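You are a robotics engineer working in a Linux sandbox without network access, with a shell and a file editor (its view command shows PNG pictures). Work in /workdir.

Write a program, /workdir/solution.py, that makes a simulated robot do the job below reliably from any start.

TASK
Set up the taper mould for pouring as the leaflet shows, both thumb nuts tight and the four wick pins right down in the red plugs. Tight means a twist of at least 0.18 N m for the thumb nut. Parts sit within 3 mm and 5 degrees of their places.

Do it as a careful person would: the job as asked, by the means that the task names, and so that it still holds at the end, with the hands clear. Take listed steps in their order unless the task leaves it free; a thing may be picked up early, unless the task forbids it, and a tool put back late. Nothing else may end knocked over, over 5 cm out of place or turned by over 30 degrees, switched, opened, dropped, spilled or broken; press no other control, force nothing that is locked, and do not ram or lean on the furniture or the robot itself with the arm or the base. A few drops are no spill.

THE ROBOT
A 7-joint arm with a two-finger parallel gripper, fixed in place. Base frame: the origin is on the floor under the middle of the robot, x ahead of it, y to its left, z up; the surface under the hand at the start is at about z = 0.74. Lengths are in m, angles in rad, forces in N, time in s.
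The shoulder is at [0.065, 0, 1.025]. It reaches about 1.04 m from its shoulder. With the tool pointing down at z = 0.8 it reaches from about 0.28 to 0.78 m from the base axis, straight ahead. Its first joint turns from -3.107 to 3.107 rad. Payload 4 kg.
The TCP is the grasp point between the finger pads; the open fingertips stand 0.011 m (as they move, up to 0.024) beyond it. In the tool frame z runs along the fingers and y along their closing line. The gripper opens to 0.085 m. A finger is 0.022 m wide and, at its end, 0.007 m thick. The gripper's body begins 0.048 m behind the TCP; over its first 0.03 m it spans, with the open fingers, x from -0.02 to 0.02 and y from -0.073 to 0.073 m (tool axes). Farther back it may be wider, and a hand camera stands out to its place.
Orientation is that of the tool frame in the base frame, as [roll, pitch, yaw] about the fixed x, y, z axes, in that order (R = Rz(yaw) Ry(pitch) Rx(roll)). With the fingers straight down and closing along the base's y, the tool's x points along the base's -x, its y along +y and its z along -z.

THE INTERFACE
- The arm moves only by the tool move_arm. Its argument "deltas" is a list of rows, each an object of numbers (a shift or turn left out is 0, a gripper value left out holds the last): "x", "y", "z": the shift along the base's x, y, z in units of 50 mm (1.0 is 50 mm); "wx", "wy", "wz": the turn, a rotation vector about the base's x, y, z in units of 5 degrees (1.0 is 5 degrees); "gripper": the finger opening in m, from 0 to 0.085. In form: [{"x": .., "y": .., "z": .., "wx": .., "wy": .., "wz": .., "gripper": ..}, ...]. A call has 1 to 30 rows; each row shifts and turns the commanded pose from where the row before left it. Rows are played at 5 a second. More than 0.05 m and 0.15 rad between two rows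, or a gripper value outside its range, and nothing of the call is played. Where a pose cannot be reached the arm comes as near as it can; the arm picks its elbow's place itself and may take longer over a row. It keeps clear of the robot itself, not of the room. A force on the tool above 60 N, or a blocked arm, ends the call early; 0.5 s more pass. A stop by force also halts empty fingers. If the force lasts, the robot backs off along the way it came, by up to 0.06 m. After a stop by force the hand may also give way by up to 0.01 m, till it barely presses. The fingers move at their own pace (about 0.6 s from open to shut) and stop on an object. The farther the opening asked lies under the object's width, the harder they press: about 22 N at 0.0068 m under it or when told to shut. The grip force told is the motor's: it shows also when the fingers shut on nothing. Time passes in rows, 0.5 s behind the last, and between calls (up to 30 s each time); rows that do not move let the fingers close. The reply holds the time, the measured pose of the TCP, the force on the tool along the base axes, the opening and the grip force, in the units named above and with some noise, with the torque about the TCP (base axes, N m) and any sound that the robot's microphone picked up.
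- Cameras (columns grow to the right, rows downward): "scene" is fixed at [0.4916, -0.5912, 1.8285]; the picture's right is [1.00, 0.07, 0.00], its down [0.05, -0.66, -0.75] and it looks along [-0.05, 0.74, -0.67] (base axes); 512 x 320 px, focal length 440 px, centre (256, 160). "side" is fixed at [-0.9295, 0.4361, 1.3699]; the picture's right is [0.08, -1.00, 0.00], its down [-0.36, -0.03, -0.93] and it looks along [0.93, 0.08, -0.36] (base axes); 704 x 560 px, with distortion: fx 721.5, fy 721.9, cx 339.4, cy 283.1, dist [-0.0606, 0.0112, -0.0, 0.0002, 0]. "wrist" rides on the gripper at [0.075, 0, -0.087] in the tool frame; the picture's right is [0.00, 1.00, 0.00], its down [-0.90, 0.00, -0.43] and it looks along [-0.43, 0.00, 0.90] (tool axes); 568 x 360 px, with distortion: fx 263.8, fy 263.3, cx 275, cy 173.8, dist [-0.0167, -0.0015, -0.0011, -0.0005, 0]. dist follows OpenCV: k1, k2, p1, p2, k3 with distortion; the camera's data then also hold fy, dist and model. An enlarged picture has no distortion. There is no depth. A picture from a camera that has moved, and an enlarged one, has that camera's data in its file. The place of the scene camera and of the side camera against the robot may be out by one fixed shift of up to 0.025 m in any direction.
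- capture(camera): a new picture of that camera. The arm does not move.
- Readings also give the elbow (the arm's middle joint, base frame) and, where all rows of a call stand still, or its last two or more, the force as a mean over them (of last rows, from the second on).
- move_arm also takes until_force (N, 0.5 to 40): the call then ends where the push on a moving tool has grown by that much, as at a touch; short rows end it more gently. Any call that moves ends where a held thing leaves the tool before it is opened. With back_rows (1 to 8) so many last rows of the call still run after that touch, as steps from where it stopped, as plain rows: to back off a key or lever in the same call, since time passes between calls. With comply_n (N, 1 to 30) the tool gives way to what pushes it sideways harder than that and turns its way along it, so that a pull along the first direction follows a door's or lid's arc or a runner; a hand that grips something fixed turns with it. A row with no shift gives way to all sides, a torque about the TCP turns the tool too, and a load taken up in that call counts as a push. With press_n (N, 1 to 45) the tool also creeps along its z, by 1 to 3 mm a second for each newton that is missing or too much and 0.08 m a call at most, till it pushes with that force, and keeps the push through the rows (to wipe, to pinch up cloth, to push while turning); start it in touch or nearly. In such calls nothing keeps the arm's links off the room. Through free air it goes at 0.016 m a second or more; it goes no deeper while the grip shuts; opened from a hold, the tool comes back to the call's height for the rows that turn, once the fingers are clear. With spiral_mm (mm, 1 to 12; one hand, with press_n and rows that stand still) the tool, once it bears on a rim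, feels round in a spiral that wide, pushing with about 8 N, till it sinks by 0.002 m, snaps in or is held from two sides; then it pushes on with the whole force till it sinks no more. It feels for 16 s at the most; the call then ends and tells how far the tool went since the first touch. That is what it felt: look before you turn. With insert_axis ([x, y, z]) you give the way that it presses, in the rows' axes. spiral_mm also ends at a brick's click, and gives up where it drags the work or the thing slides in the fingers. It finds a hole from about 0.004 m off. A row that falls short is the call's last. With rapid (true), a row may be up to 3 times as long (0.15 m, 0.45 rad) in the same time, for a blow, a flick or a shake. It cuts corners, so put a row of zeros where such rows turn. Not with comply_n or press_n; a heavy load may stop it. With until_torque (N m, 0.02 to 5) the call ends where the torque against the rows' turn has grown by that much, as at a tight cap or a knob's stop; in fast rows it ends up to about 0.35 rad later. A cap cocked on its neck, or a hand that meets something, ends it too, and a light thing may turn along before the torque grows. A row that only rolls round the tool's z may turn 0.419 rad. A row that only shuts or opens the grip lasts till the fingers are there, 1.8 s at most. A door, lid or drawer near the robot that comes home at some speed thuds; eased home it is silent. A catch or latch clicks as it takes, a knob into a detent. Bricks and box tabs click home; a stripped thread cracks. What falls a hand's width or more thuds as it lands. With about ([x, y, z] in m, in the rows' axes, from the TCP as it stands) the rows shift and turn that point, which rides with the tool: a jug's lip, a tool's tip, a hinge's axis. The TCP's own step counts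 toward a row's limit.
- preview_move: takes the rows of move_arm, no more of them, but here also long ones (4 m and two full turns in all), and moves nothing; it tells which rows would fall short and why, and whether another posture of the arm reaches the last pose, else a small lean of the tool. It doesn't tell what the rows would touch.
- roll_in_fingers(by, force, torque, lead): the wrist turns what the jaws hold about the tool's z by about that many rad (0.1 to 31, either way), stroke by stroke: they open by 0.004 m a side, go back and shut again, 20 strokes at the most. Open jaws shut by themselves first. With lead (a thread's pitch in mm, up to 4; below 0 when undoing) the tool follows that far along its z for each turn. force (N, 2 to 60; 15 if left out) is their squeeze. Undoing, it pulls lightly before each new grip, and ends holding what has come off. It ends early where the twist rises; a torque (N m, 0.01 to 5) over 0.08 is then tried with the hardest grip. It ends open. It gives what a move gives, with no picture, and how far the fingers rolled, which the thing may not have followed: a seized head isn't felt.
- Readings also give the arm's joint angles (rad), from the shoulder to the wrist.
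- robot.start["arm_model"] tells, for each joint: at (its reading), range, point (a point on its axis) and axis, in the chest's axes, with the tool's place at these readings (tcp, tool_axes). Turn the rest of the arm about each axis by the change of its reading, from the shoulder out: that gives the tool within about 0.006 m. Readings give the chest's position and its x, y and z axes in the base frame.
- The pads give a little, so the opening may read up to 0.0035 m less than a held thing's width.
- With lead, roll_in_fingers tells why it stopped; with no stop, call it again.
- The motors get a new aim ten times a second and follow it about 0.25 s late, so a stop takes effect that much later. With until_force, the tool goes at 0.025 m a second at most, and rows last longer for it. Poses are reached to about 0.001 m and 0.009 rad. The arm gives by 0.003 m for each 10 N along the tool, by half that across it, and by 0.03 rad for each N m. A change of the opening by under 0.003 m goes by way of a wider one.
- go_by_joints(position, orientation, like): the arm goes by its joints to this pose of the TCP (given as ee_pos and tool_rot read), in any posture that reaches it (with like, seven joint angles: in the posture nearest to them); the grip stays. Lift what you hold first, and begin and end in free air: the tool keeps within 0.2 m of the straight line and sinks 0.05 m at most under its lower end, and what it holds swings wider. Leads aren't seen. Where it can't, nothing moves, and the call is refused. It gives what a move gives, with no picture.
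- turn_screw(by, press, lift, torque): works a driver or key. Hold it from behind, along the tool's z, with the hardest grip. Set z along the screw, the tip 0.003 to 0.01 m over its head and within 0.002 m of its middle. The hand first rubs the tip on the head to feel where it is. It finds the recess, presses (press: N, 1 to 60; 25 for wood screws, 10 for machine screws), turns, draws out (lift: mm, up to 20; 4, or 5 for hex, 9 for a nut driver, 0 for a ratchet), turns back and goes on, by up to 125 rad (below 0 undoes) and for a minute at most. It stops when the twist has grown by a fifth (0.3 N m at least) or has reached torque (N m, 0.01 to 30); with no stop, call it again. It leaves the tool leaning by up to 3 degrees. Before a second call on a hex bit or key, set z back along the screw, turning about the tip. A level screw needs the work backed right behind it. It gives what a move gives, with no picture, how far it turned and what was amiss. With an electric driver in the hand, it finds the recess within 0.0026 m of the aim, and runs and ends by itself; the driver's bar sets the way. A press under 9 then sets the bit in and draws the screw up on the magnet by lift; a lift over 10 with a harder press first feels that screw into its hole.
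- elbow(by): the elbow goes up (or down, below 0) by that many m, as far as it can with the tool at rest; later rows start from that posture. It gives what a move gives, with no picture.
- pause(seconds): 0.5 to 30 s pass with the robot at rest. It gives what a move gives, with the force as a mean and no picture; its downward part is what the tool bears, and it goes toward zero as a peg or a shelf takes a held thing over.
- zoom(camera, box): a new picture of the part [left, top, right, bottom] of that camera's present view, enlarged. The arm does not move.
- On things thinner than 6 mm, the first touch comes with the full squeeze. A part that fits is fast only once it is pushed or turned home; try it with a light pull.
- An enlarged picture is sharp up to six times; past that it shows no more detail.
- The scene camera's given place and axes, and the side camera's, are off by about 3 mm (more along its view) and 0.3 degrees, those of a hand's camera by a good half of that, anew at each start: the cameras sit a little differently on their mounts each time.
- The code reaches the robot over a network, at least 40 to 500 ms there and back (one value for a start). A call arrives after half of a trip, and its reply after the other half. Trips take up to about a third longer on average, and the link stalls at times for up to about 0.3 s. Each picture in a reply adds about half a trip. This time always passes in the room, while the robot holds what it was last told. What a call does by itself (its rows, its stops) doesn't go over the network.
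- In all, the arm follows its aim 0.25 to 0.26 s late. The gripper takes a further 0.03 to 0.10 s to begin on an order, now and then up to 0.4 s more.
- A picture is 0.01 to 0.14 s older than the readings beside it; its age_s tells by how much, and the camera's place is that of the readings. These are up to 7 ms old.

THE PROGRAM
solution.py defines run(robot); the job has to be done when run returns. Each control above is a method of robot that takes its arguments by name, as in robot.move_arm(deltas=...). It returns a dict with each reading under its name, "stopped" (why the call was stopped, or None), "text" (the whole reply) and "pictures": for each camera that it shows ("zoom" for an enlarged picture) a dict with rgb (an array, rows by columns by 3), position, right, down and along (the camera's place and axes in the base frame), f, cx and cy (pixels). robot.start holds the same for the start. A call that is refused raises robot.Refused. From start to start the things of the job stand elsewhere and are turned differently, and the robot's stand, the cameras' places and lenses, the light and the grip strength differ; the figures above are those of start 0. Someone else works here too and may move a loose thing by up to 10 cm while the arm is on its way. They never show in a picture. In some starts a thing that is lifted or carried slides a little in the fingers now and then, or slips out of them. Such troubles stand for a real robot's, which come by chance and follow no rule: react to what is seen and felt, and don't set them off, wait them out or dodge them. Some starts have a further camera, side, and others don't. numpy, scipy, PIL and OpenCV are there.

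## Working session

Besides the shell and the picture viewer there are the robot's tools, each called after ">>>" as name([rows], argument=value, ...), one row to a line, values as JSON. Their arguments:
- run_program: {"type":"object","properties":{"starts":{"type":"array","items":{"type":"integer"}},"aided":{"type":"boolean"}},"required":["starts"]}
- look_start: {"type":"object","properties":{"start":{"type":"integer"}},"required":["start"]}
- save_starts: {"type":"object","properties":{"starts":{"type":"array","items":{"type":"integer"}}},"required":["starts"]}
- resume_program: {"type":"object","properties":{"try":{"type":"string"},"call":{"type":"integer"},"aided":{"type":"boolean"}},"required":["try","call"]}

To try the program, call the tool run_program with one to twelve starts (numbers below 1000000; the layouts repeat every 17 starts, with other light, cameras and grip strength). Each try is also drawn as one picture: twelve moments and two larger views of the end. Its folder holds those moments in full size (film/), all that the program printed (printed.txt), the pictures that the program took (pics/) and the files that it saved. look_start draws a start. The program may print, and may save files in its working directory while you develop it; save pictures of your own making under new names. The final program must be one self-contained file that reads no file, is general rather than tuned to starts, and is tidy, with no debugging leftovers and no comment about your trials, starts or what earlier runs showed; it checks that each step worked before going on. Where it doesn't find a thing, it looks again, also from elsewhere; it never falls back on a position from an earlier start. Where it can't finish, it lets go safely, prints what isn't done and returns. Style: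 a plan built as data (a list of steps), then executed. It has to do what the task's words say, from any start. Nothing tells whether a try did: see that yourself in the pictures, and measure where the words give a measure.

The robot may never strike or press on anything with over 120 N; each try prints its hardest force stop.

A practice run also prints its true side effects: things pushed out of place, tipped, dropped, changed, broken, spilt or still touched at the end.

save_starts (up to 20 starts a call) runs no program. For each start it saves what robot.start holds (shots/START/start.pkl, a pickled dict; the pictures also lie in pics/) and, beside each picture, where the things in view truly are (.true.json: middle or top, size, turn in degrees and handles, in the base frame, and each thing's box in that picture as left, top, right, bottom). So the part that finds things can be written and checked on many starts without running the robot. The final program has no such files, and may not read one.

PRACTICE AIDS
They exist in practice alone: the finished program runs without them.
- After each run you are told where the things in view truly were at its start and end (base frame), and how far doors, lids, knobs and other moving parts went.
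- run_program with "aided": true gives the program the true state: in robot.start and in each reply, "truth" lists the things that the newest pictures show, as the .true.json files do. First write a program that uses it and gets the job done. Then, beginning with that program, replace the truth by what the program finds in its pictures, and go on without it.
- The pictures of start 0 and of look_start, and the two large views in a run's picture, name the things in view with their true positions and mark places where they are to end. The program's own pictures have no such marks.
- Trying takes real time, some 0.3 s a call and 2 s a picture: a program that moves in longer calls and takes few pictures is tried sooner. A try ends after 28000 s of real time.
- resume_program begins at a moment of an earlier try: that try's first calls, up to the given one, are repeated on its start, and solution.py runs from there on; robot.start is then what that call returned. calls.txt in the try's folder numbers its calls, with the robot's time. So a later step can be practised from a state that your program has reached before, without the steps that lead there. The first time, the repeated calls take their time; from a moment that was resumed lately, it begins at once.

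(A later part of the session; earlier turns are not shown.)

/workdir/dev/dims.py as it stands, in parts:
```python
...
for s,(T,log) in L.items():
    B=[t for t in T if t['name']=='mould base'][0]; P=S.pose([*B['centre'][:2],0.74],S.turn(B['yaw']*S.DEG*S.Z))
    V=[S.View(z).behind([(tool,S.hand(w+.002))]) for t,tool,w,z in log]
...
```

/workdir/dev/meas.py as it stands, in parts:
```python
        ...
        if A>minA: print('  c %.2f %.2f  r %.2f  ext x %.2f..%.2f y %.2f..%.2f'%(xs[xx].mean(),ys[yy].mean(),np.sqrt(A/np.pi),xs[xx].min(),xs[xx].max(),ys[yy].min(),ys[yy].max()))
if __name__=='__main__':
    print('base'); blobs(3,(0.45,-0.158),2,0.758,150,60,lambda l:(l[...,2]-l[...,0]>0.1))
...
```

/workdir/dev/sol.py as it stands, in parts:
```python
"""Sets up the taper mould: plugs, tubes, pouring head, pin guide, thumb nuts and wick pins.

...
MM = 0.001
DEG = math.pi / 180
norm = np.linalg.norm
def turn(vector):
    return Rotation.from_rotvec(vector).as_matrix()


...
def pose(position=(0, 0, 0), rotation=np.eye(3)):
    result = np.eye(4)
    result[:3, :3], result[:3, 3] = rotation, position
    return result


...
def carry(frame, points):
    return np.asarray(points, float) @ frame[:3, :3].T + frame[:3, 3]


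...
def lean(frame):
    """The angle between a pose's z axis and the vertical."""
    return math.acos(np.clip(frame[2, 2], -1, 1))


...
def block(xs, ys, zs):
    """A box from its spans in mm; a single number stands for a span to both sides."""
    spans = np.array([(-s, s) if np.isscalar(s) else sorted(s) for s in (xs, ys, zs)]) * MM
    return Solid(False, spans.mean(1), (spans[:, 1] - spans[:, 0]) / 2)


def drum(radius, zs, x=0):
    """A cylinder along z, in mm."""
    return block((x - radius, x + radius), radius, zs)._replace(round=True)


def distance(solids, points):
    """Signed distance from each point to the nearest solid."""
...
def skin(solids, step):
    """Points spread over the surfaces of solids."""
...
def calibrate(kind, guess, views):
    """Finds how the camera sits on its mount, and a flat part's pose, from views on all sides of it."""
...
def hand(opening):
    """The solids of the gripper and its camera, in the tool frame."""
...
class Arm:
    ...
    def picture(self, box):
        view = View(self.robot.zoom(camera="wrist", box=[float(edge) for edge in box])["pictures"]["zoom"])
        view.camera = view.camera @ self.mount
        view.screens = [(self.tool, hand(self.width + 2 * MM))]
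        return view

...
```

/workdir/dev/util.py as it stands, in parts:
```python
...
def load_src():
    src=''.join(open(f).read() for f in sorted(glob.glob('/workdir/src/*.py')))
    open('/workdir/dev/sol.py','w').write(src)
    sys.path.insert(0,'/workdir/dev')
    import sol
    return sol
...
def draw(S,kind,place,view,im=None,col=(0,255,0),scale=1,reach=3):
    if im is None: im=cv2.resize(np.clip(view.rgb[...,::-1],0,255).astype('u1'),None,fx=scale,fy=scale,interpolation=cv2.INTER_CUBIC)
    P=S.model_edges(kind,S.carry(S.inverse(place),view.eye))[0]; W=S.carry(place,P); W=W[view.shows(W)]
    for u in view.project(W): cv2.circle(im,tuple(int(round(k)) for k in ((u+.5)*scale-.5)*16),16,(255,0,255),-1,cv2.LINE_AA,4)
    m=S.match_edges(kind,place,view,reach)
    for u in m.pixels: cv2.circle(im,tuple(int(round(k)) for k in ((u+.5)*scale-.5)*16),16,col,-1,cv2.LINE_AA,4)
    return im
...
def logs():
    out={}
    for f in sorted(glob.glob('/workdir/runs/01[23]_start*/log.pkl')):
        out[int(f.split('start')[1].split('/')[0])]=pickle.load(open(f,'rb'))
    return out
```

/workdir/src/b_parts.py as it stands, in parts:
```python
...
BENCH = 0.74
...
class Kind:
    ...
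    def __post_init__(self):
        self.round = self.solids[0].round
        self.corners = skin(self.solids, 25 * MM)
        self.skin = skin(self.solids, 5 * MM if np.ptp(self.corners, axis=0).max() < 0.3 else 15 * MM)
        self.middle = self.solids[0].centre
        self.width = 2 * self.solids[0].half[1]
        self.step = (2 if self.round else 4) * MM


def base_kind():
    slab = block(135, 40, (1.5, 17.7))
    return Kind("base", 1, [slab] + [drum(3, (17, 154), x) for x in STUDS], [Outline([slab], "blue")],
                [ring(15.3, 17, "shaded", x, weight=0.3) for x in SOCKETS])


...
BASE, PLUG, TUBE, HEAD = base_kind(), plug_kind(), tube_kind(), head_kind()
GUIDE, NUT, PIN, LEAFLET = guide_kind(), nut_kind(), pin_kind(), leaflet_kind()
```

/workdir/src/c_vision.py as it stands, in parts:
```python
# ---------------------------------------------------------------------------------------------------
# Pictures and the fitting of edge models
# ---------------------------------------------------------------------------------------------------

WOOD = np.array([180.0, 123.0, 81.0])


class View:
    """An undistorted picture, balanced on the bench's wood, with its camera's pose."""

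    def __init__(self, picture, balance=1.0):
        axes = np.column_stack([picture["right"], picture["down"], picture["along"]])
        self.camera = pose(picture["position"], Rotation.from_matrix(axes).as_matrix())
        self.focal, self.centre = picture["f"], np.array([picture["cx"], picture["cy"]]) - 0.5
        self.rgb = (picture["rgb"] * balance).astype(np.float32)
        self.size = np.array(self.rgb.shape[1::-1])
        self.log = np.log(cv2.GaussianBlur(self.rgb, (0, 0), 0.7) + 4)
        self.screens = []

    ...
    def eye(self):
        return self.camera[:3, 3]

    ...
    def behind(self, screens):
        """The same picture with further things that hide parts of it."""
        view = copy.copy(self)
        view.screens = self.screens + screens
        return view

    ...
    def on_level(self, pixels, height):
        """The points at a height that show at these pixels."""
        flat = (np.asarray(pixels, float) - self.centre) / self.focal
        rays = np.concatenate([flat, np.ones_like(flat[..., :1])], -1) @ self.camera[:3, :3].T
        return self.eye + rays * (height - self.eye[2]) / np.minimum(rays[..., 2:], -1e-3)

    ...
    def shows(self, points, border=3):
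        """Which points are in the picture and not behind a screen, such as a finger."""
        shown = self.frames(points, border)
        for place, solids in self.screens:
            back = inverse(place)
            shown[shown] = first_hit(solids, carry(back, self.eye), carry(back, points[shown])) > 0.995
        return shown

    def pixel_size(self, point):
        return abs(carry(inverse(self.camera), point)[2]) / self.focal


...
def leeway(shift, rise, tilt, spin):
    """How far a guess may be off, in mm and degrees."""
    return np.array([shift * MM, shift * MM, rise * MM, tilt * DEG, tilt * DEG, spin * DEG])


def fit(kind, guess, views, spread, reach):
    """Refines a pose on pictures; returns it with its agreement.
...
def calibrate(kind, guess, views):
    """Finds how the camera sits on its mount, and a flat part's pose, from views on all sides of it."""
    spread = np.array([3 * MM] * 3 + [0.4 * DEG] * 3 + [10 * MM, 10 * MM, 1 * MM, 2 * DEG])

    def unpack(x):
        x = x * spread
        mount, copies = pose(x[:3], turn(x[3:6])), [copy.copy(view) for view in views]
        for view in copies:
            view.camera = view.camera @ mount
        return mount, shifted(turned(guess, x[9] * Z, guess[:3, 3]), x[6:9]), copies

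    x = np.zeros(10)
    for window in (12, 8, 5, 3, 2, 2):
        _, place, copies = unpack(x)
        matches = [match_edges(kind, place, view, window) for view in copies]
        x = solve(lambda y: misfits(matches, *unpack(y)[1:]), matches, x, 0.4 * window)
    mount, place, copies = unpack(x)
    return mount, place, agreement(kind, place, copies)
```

View /tmp/m1.png

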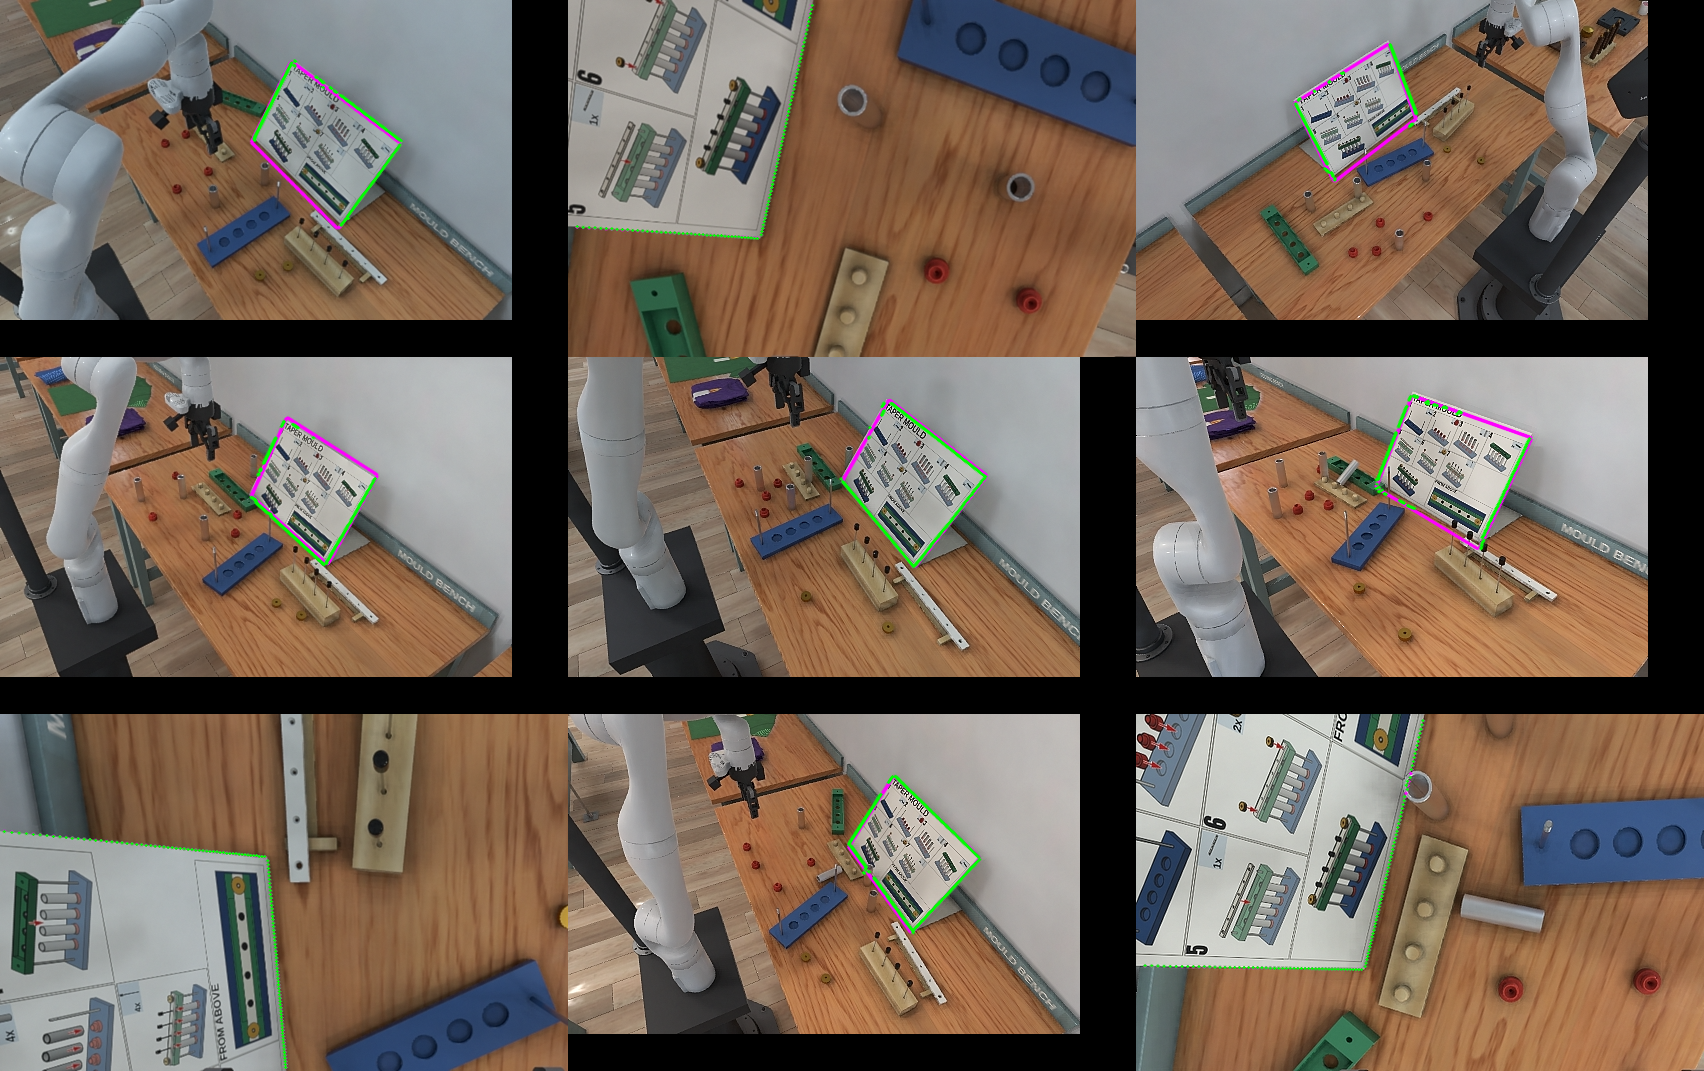

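```bash
cd /workdir && sed -i 's/block(135, 40, (1.5, 17.7))/block(134.9, 40, (1.4, 17))/; s/ring(15.3, 17, "shaded", x, weight=0.3)/ring(15.1, 15.3, "shaded", x, weight=0.3)/; s/drum(3, (17, 154), x)/drum(3, (17, 154), x)/' src/b_parts.py && python3 - <<'EOF'
import re
s=open('/workdir/src/c_vision.py').read()
s=s.replace('''WOOD = np.array([180.0, 123.0, 81.0])


class View:
    """An undistorted picture, balanced on the bench's wood, with its camera's pose."""

    def __init__(self, picture, balance=1.0):''','''class View:
    """An undistorted picture with its camera's pose."""

    def __init__(self, picture):''').replace('(picture["rgb"] * balance).astype(np.float32)','picture["rgb"].astype(np.float32)')
s=s.replace("# ---------------------------------------------------------------------------------------------------\n\nclass View","# ---------------------------------------------------------------------------------------------------\n\n\nclass View")
s=s.replace("[10 * MM, 10 * MM, 1 * MM, 2 * DEG]","[10 * MM, 10 * MM, 0.3 * MM, 2 * DEG]")
open('/workdir/src/c_vision.py','w').write(s)
EOF
cat > src/d_finder.py <<'EOF'
# ---------------------------------------------------------------------------------------------------
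# Finding things: patches of colour on level planes give guesses, which the edge models then test
# ---------------------------------------------------------------------------------------------------

WOOD = np.array([0.38, 0.42])

# Colours by log(red / green), log(green / blue) and log brightness against the bench's wood.
COLOURS = {
    "wood": lambda warm, yellow, light: (abs(warm - 0.4) < 0.2) & (abs(yellow - 0.42) < 0.2),
    "red": lambda warm, yellow, light: (warm > 0.7) & (yellow < 0.45),
    "green": lambda warm, yellow, light: (warm < -0.25) & (yellow > 0.1),
    "blue": lambda warm, yellow, light: (warm < -0.08) & (yellow < -0.17),
    "gold": lambda warm, yellow, light: (yellow - 0.5 * warm > 0.5) & (warm > 0.05),
    "white": lambda warm, yellow, light: (abs(warm) < 0.2) & (abs(yellow) < 0.17) & (light > -0.5),
    "black": lambda warm, yellow, light: light < -0.95,
    "beech": lambda warm, yellow, light: (abs(warm - 0.11) < 0.11) & (abs(yellow - 0.33) < 0.17),
}

Sign = namedtuple("Sign", "colour height patch rests spread wall", defaults=(math.inf,))


def resting(height, about=X, degrees=0, at=(0, 0, 0), turns=1):
    """The poses of a part that is turned over by some degrees, with a point of it at a height in mm."""
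    rotations = [turn(2 * math.pi * k / turns * Z) @ turn(degrees * DEG * about) for k in range(turns)]
    return [pose((height * Z - rotation @ at) * MM, rotation) for rotation in rotations]


FLAT, LOOSE = leeway(8, 1.5, 1, 4), leeway(8, 10, 12, 20)
SIGNS = {
    LEAFLET: [Sign("white", 6, block(210, 5, 1), resting(8, X, 60, (0, 8, 0), 2), leeway(20, 3, 2, 3))],
    BASE: [Sign("blue", 15, block(135, 40, 1), resting(0), FLAT)],
    HEAD: [Sign("green", 18, block(132, 24, 1), resting(0) + resting(24, X, 180), leeway(8, 4, 3, 4)),
           Sign("green", 35, block(132, 14, 1), resting(24, X, 90, (0, 0, 12), 2), leeway(8, 4, 3, 4))],
    GUIDE: [Sign("white", 17, block(132, 10, 1), resting(12) + resting(0), leeway(8, 5, 4, 4))],
    PLUG: [Sign("red", 14, drum(15, 1), resting(0) + resting(24, X, 180), FLAT),
           Sign("red", 16, drum(15, 1), resting(14.4, Y, 90, (0, 0, 10), 8), leeway(5, 2, 6, 25))],
    NUT: [Sign("gold", 12, drum(13, 1), resting(0), FLAT),
          Sign("gold", 16, drum(12, 1), resting(12.7, Y, 90, (0, 0, 7), 8)[:4], leeway(5, 2, 3, 25))],
    TUBE: [Sign("white", top, drum(13.2, 1), resting(top - 90), leeway(6, 4, 1, 1), 3.4 * MM) for top in (90, 100)]
    + [Sign("white", 25, block(42, 10, 1), resting(13, Y, 90, (0, 0, 45)) + resting(35, Y, 60, (0, 0, 45), 2), LOOSE)],
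    PIN: [Sign("black", 132, drum(7, 1), resting(6.5), leeway(6, 2, 1, 1)),
          Sign("black", 8, drum(8, 1), resting(6.5, Y, 88, (0, 0, 123), 36), leeway(4, 2, 2, 6))],
}


def tints(view):
    return view.log[..., 0] - view.log[..., 1], view.log[..., 1] - view.log[..., 2], view.log.max(-1)


class Chart:
    """Pictures laid out on level planes over a part of the bench."""

    def __init__(self, views, centre, radius):
        self.views, self.low, self.span = views, np.array(centre[:2]) - radius, 2 * radius
        colours = [np.stack(tints(view), -1)[::4, ::4].reshape(-1, 3) for view in views]
        woods = [each[COLOURS["wood"](*each.T)] for each in colours]
        usual = np.median(np.vstack(woods + [[*WOOD, 5.2]]), axis=0)
        self.casts = [(*usual[:2] - WOOD, np.median(wood[:, 2]) if len(wood) > 1000 else usual[2]) for wood in woods]

    def points(self, height, cell):
        steps = np.arange(round(self.span / cell)) * cell
        x, y = np.meshgrid(self.low[0] + steps, self.low[1] + steps)
        return np.stack([x, y, np.full_like(x, height)], -1)

    def share(self, colour, height, cell):
        """For each cell of a level plane, the share of the pictures that show a colour there."""
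        count = round(self.span / cell)
        total, seen = np.zeros((2, count, count), np.float32)
        coarse = self.points(height, 6 * MM)
        square = np.float32([(0, 0), (1, 0), (0, 1), (1, 1)])
        for view, cast in zip(self.views, self.casts):
            shown = view.shows(coarse)
            if shown.any():
                mask = COLOURS[colour](*(tint - shift for tint, shift in zip(tints(view), cast))).astype(np.float32)
                mask = cv2.GaussianBlur(mask, (0, 0), max(0.3, 0.4 * cell / view.pixel_size(coarse[shown][0])))
                cells = (view.on_level(square * 200, height)[:, :2] - self.low) / cell
                mapping = cv2.getPerspectiveTransform(square * 200, cells.astype(np.float32))
                weight = cv2.warpAffine(shown.astype(np.float32), np.eye(2, 3) * 6 * MM / cell, (count, count))
                total += cv2.warpPerspective(mask, mapping, (count, count)) * weight
                seen += weight
        return total / np.maximum(seen, 0.5)

    def patches(self, sign, limit):
        """The frames on the bench over which a sign's patch of colour shows best."""
        length, width, _ = sign.patch.half
        cell = np.clip(min(width / 4, sign.wall / 2.5), 1.3 * MM, 4 * MM)
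        share = self.share(sign.colour, BENCH + sign.height * MM, cell)
        margin = np.clip(width / 2, 3 * MM, 8 * MM)
        steps = np.arange(-math.ceil((length + margin) / cell), math.ceil((length + margin) / cell) + 1) * cell
        grid = np.stack([*np.meshgrid(steps, steps), np.zeros((len(steps),) * 2)], -1)
        angles = [0.0] if sign.patch.round else np.arange(0, math.pi, min(10 * DEG, 0.6 * width / length))
        best, heading = np.zeros((2, *share.shape), np.float32)
        for angle in angles:
            depth = distance([sign.patch._replace(half=np.array([length, width, 1]))], grid @ turn(angle * Z))
            inside = (depth < 0) & (depth > -sign.wall)
            around = ~inside & (depth < margin)
            score = cv2.filter2D(share, -1, inside / inside.sum() - around / around.sum())
            heading[score > best] = angle
            best = np.maximum(best, score)
        peaks = np.argwhere((best > 0.25) & (best == ndimage.maximum_filter(best, round(2 * width / cell) + 1)))
        peaks = sorted(peaks, key=lambda peak: -best[tuple(peak)])[:limit]
        return [pose((*self.low + peak[::-1] * cell, BENCH), turn(heading[tuple(peak)] * Z)) for peak in peaks]

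    def find(self, kind, wanted, taken=()):
        """The poses of up to so many things of a kind, leaving out those at places already known."""
        def is_new(place, known):
            return all(norm(carry(place, kind.middle) - carry(other, kind.middle)) > 0.9 * kind.width for other in known)

        trials = []
        for sign in SIGNS[kind]:
            for frame in self.patches(sign, kind.count + 4):
                trials.append(max((fit(kind, frame @ rest, self.views, sign.spread, 2 * sign.spread[0] / 3 + 2 * MM)
                                   for rest in sign.rests), key=lambda trial: trial[1]))
            found = []
            for place, quality in sorted(trials, key=lambda trial: -trial[1]):
                if quality > 0.55 and is_new(place, [*taken, *(other for other, _ in found)]):
                    found.append((place, quality))
            if sum(quality > 0.75 for _, quality in found) >= wanted:
                break
        self.trials = trials
        return [place for place, _ in found[:wanted]]


EOF
cat > dev/tfind.py <<'EOF'
import sys; sys.path.insert(0,'/workdir/dev')
from util import *
import time
S=load_src(); L=logs()
N={'base':'mould base','plug':'tip plug','tube':'mould tube','head':'pouring head','guide':'pin guide','pin':'wick pin','nut':'thumb nut','leaflet':'x'}
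for s,(T,log) in L.items():
    if len(sys.argv)>1 and str(s) not in sys.argv: continue
    V=[S.View(z).behind([(tool,S.hand(w+.002))]) for t,tool,w,z in log if t=='survey']
    print('==',s)
    for kind in S.SIGNS:
        t0=time.time(); C=S.Chart(V,(0.35,0.2),0.75); F=C.find(kind,kind.count)
        if kind is S.LEAFLET and F: V=[v.behind([(F[0],kind.solids)]) for v in V]
        tr=[np.array(t['centre']) for t in T if t['name']==N[kind.name]]
        mid=(kind.skin.max(0)+kind.skin.min(0))/2
        print(' %-7s %d/%d %.1fs q'%(kind.name,len(F),kind.count,time.time()-t0),' '.join('%.2f'%q for q in sorted([q for p,q in C.trials])[::-1][:kind.count+4]),'| err',' '.join('%.0f/%.0f'%(min([1000*np.linalg.norm(S.carry(p,mid)-c) for c in tr]+[999]),np.degrees(S.lean(p))) for p in F))
EOF
python3 dev/tfind.py 56 66 51
```

```text
== 51
 leaflet 1/1 45.5s q 0.96 0.50 0.45 0.43 0.37 | err 999/60
 base    1/1 1.6s q 1.00 | err 1/0
 head    1/1 1.7s q 0.96 | err 6/1
 guide   1/1 7.4s q 0.98 0.96 0.51 0.50 0.07 | err 325/0
 plug    4/4 5.7s q 0.84 0.82 0.76 0.74 0.62 0.48 0.47 0.46 | err 6/180 8/179 2/1 3/0
 nut     2/2 1.0s q 0.90 0.88 | err 3/1 142/0
 tube    4/4 3.5s q 0.89 0.89 0.86 0.86 0.86 0.86 0.75 0.71 | err 5/0 5/1 5/0 5/2
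 pin     4/4 22.5s q 0.64 0.62 0.59 0.56 0.52 0.51 0.50 0.48 | err 337/88 3/1 733/88 2/0
== 56
 leaflet 1/1 42.8s q 1.00 0.52 0.47 0.46 0.41 | err 999/60
 base    1/1 1.5s q 1.00 | err 4/1
 head    1/1 3.0s q 0.93 0.35 0.25 0.24 | err 6/0
 guide   1/1 7.1s q 0.97 0.96 0.95 0.90 0.10 | err 252/2
 plug    4/4 5.7s q 0.79 0.77 0.72 0.61 0.46 0.46 0.45 0.44 | err 4/1 5/0 4/0 5/0
 nut     1/2 2.3s q 0.90 0.40 0.16 0.12 | err 162/0
 tube    4/4 7.2s q 0.92 0.92 0.91 0.89 0.89 0.84 0.60 0.55 | err 8/0 8/0 7/0 380/90
 pin     4/4 26.8s q 0.74 0.65 0.63 0.62 0.60 0.59 0.56 0.48 | err 863/88 3/1 3/0 1/1
== 66
 leaflet 1/1 48.9s q 0.97 0.53 0.49 0.46 0.41 | err 999/60
 base    1/1 1.5s q 0.96 | err 4/0
 head    1/1 1.8s q 1.00 | err 3/0
 guide   1/1 7.6s q 0.98 0.74 0.58 0.55 0.07 | err 2/5
 plug    4/4 2.0s q 1.00 0.99 0.97 0.86 | err 8/180 6/180 7/180 2/0
 nut     2/2 1.1s q 0.92 0.90 | err 2/0 86/1
 tube    4/4 7.0s q 0.92 0.90 0.84 0.83 0.82 0.79 0.65 0.58 | err 2/0 122/86 2/0 3/0
 pin     4/4 1.6s q 0.83 0.81 0.78 0.76 0.34 0.28 0.25 0.21 | err 2/1 2/1 3/1 3/1
```

```bash
cd /workdir && python3 - <<'EOF'
s=open('/workdir/src/d_finder.py').read()
s=s.replace('Sign("white", 6, block(210, 5, 1), resting(8, X, 60, (0, 8, 0), 2), leeway(20, 3, 2, 3))','Sign("white", 12, block(210, 12, 1), resting(12, X, 60, (0, 16, 0), 2), leeway(25, 2, 1, 3))')
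s=s.replace("min(width / 4, sign.wall / 2.5), 1.3 * MM, 4 * MM)","min(width / 3, sign.wall / 2.5), 1.3 * MM, 5 * MM)")
s=s.replace("return [pose((*self.low + peak[::-1] * cell, BENCH), turn(heading[tuple(peak)] * Z)) for peak in peaks]","return [(pose((*self.low + peak[::-1] * cell, BENCH), turn(heading[tuple(peak)] * Z)), best[tuple(peak)])\n                for peak in peaks]")
s=s.replace("for frame in self.patches(sign, kind.count + 4):","for frame, score in self.patches(sign, kind.count + 2):")
s=s.replace("for rest in sign.rests), key=lambda trial: trial[1]))","for rest in sign.rests), key=lambda trial: trial[1]));self.dbg.append((SIGNS[kind].index(sign),score,*trials[-1]))")
s=s.replace("        trials = []\n","        trials = [];self.dbg=[]\n").replace("        self.trials = trials\n","")
open('/workdir/src/d_finder.py','w').write(s)
s=open('/workdir/src/b_parts.py').read()
s=s.replace("""        self.skin = skin(self.solids, 5 * MM if np.ptp(self.corners, axis=0).max() < 0.3 else 15 * MM)
""","""        self.step = np.clip(np.ptp(self.corners, axis=0).max() / 40, 2 * MM, 12 * MM)
        self.skin = skin(self.solids, max(5 * MM, self.step))
""").replace("        self.step = (2 if self.round else 4) * MM\n","")
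open('/workdir/src/b_parts.py','w').write(s)
EOF
cat > dev/tfind.py <<'EOF'
import sys; sys.path.insert(0,'/workdir/dev')
from util import *
import time
S=load_src(); L=logs()
N={'base':'mould base','plug':'tip plug','tube':'mould tube','head':'pouring head','guide':'pin guide','pin':'wick pin','nut':'thumb nut','leaflet':'x'}
def views(s):
    T,log=L[s]
    V=[S.View(z).behind([(tool,S.hand(w+.002))]) for t,tool,w,z in log if t=='survey']
    B=S.Chart(V,(0.35,0.2),0.75).find(S.BASE,1)[0]
    m,p,q=S.calibrate(S.BASE,S.pose([*B[:2,3],0.74],S.turn(np.arctan2(B[1,0],B[0,0])*S.Z)),[S.View(z).behind([(tool,S.hand(w+.002))]) for t,tool,w,z in log if t!='survey'])
    for v in V: v.camera=v.camera@m
    return V
if __name__=='__main__':
  for s,(T,log) in L.items():
    if len(sys.argv)>1 and str(s) not in sys.argv: continue
    V=views(s)
    print('==',s)
    for kind in S.SIGNS:
        if kind is S.BASE: continue
        t0=time.time(); C=S.Chart(V,(0.35,0.2),0.75); F=C.find(kind,kind.count)
        if kind is S.LEAFLET and F: V=[v.behind([(F[0],kind.solids)]) for v in V]
        tr=[np.array(t['centre']) for t in T if t['name']==N[kind.name]]
        mid=(kind.skin.max(0)+kind.skin.min(0))/2
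        err=lambda p:min([1000*np.linalg.norm(S.carry(p,mid)-c) for c in tr]+[999])
        print(' %-7s %d %.0fs'%(kind.name,len(F),time.time()-t0),' '.join('%s%d:%.2f/%.2f(%.0f,%.0f)'%('*' if any(p is f for f in F) else '',i,sc,q,err(p),np.degrees(S.lean(p))) for i,sc,p,q in sorted(C.dbg,key=lambda d:-d[3]*d[1])[:kind.count+2]))
EOF
python3 dev/tfind.py 56 66 51
```

```text
== 51
 leaflet 1 4s *0:0.57/0.84(999,60) 0:0.51/0.34(999,60) 0:0.36/0.13(999,60)
 head    1 2s *0:0.47/0.97(4,0) 0:0.29/0.16(143,180) 0:0.28/0.12(107,179)
 guide   1 4s *0:0.64/0.79(230,1) 0:0.67/0.43(332,2) 0:0.66/0.17(171,2)
 plug    4 2s *0:0.78/0.85(4,180) *0:0.76/0.85(8,180) *0:0.74/0.78(1,0) *0:0.74/0.76(2,0)
 nut     2 1s *0:0.74/0.94(1,1) *0:0.74/0.88(141,0)
 tube    4 6s 1:0.76/0.90(3,0) 0:0.77/0.88(3,1) *0:0.71/0.90(3,0) *0:0.73/0.87(2,0) *1:0.63/0.88(2,1) 0:0.76/0.71(3,0)
 pin     3 15s 0:0.80/0.55(635,0) *0:0.70/0.56(1,0) *0:0.65/0.55(1,1) 0:0.70/0.49(3,0) *1:0.55/0.60(756,88) 1:0.62/0.53(120,88)
== 56
 leaflet 0 4s 0:0.47/0.35(999,60) 0:0.47/0.32(999,59) 0:0.47/0.30(999,60)
 head    1 2s *0:0.52/0.93(3,0) 0:0.36/0.31(66,2) 0:0.34/0.32(75,1)
 guide   1 4s *0:0.63/0.95(2,4) 0:0.59/0.40(240,5) 0:0.59/0.34(366,1)
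 plug    4 5s *0:0.78/0.79(2,0) *0:0.75/0.81(1,0) *0:0.70/0.80(5,180) *0:0.64/0.64(3,0) 1:0.70/0.55(1,94) 1:0.73/0.50(4,89)
 nut     1 3s *0:0.71/0.91(162,0) 1:0.61/0.55(163,84) 1:0.30/0.35(373,88) 0:0.26/0.35(390,0)
 tube    3 5s *0:0.76/0.89(4,0) *0:0.74/0.90(3,1) 1:0.72/0.93(3,0) *0:0.70/0.93(4,0) 1:0.70/0.88(3,0) 1:0.40/0.90(3,1)
 pin     4 16s *0:0.69/0.79(2,1) *0:0.68/0.68(2,1) *0:0.68/0.62(3,1) *0:0.67/0.62(1,0) 1:0.52/0.56(864,88) 1:0.60/0.44(620,89)
== 66
 leaflet 0 4s 0:0.50/0.51(999,60) 0:0.49/0.40(999,59) 0:0.49/0.23(999,58)
 head    1 2s *0:0.60/0.99(1,0)
 guide   1 4s *0:0.61/0.98(2,5) 0:0.52/0.34(386,4) 0:0.53/0.28(227,1)
 plug    4 2s *0:0.70/1.00(10,180) *0:0.73/0.90(8,180) *0:0.72/0.91(7,180) *0:0.77/0.84(1,0) 0:0.51/0.21(505,180)
 nut     2 1s *0:0.70/0.92(87,1) *0:0.69/0.92(1,0) 0:0.27/0.26(370,0) 0:0.28/0.20(391,0)
 tube    4 6s 0:0.77/0.86(2,0) *1:0.72/0.87(6,1) *0:0.71/0.85(3,0) 1:0.65/0.82(6,0) *0:0.55/0.92(2,0) *2:0.50/0.91(2,89)
 pin     4 1s *0:0.74/0.81(2,1) *0:0.74/0.77(2,1) *0:0.71/0.79(1,1) *0:0.68/0.76(2,1) 0:0.71/0.36(613,0) 0:0.66/0.32(647,0)
```

```bash
cd /workdir && cat > dev/vmask.py <<'EOF'
from tfind import *
ims=[]
for s in (51,56):
    V=views(s); C=S.Chart(V,(0.45,0.3),0.55)
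    cols=dict(wood=(30,60,100),red=(0,0,255),green=(0,255,0),blue=(255,0,0),gold=(0,200,255),white=(255,255,255),black=(255,0,255),beech=(200,200,0))
    im=sum(C.share(c,0.755,0.0014)[...,None]*np.array(k) for c,k in cols.items()).clip(0,255).astype('u1')
    ims.append(np.ascontiguousarray(im.transpose(1,0,2)[::-1,::-1]))
cv2.imwrite('/tmp/m1.png',grid(ims,2))
EOF
cd dev && python3 vmask.py
```

```text
(no output)
```

View /tmp/m1.png

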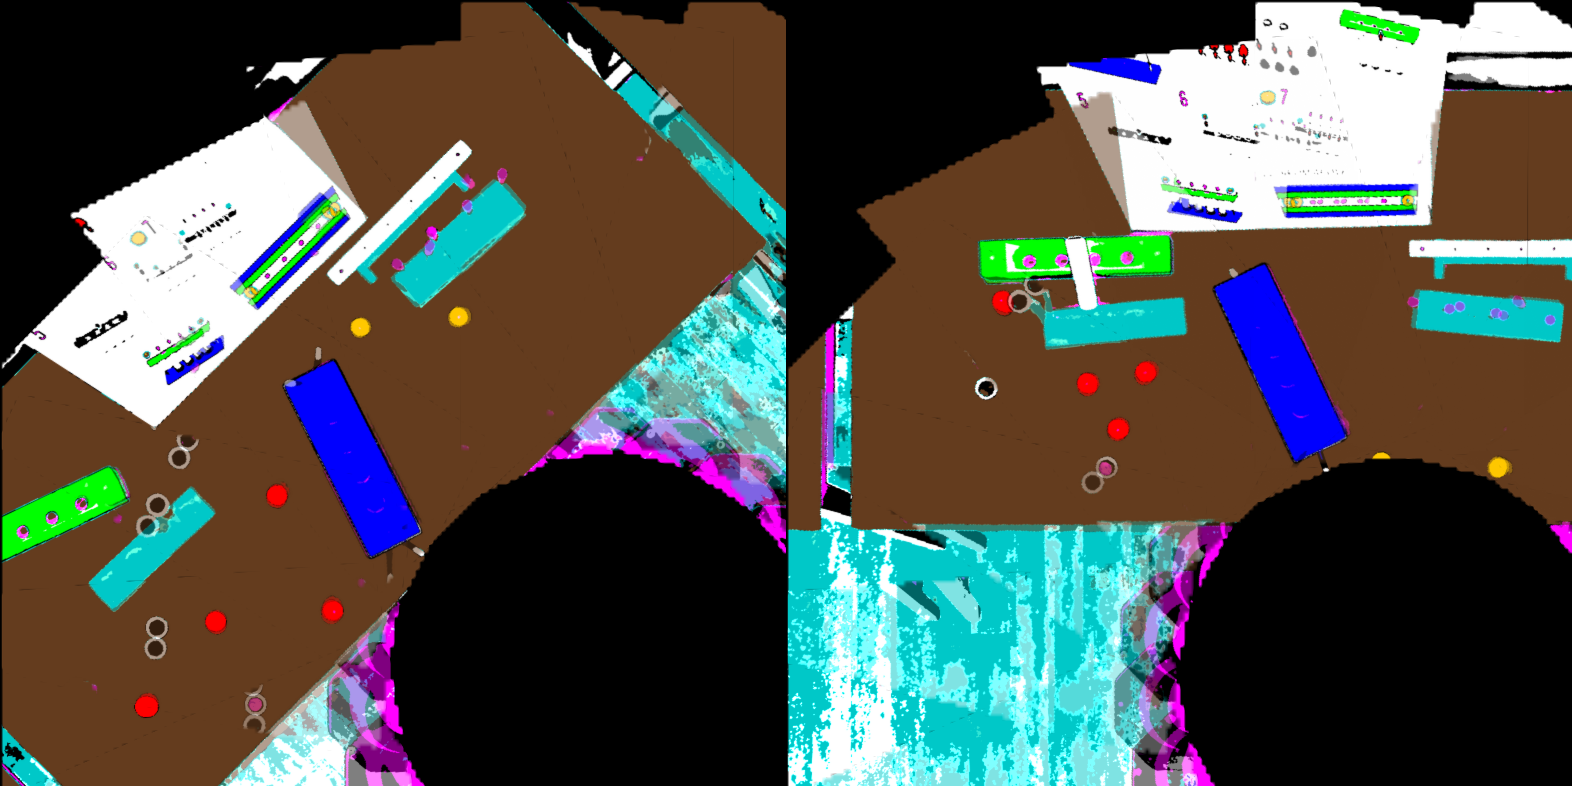

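```bash
cd /workdir && cat > dev/vfit.py <<'EOF'
from tfind import *
mount=pickle.load(open('/workdir/dev/mount10.pkl','rb'))
def V(n,run='004'):
    v=S.View(pic(f'/workdir/runs/{run}_start10/pics/{n:03d}_zoom.png')); v.camera=v.camera@mount; return v
ims=[]
def t(kind,c,yaw,ns,sp=S.leeway(5,2,1,2)):
    P=S.pose(c,S.turn(yaw*S.DEG*S.Z)); vs=[V(n) for n in ns]
    p,q=S.fit(kind,P,vs,sp,0.005)
    print(kind.name,ns,(p[:3,3]-c)*1000,'lean %.1f q %.2f'%(np.degrees(S.lean(p)),q))
    for v in vs: ims.append(draw(S,kind,p,v))
t(S.PLUG,np.array([0.427,0.157,0.74]),0,[25]); t(S.PLUG,np.array([0.438,0.033,0.74]),0,[29])
t(S.NUT,np.array([0.428,-0.293,0.74]),0,[18,21]); t(S.TUBE,np.array([0.53,0.033,0.74]),0,[31,34])
t(S.PIN,np.array([0.545,-0.329,0.7465]),0,[55,52]); t(S.HEAD,np.array([0.627,0.242,0.74]),88,[36,43]); t(S.GUIDE,np.array([0.651,-0.39,0.752]),88,[50,60])
cv2.imwrite('/tmp/m1.png',grid(ims,3))
EOF
cd dev && python3 vfit.py
```

```text
plug [25] [-0.82  0.06 -0.72] lean 0.0 q 0.83
plug [29] [-1.56  1.80 -1.06] lean 0.2 q 0.61
nut [18, 21] [-1.09  0.06 -0.82] lean 0.7 q 0.61
tube [31, 34] [-0.73  0.55 -1.36] lean 0.1 q 0.72
pin [55, 52] [-2.69  0.52  0.67] lean 1.0 q 0.51
head [36, 43] [ 0.11 -0.19 -1.27] lean 0.2 q 0.90
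guide [50, 60] [-0.75  0.16 -1.45] lean 0.5 q 0.88
```

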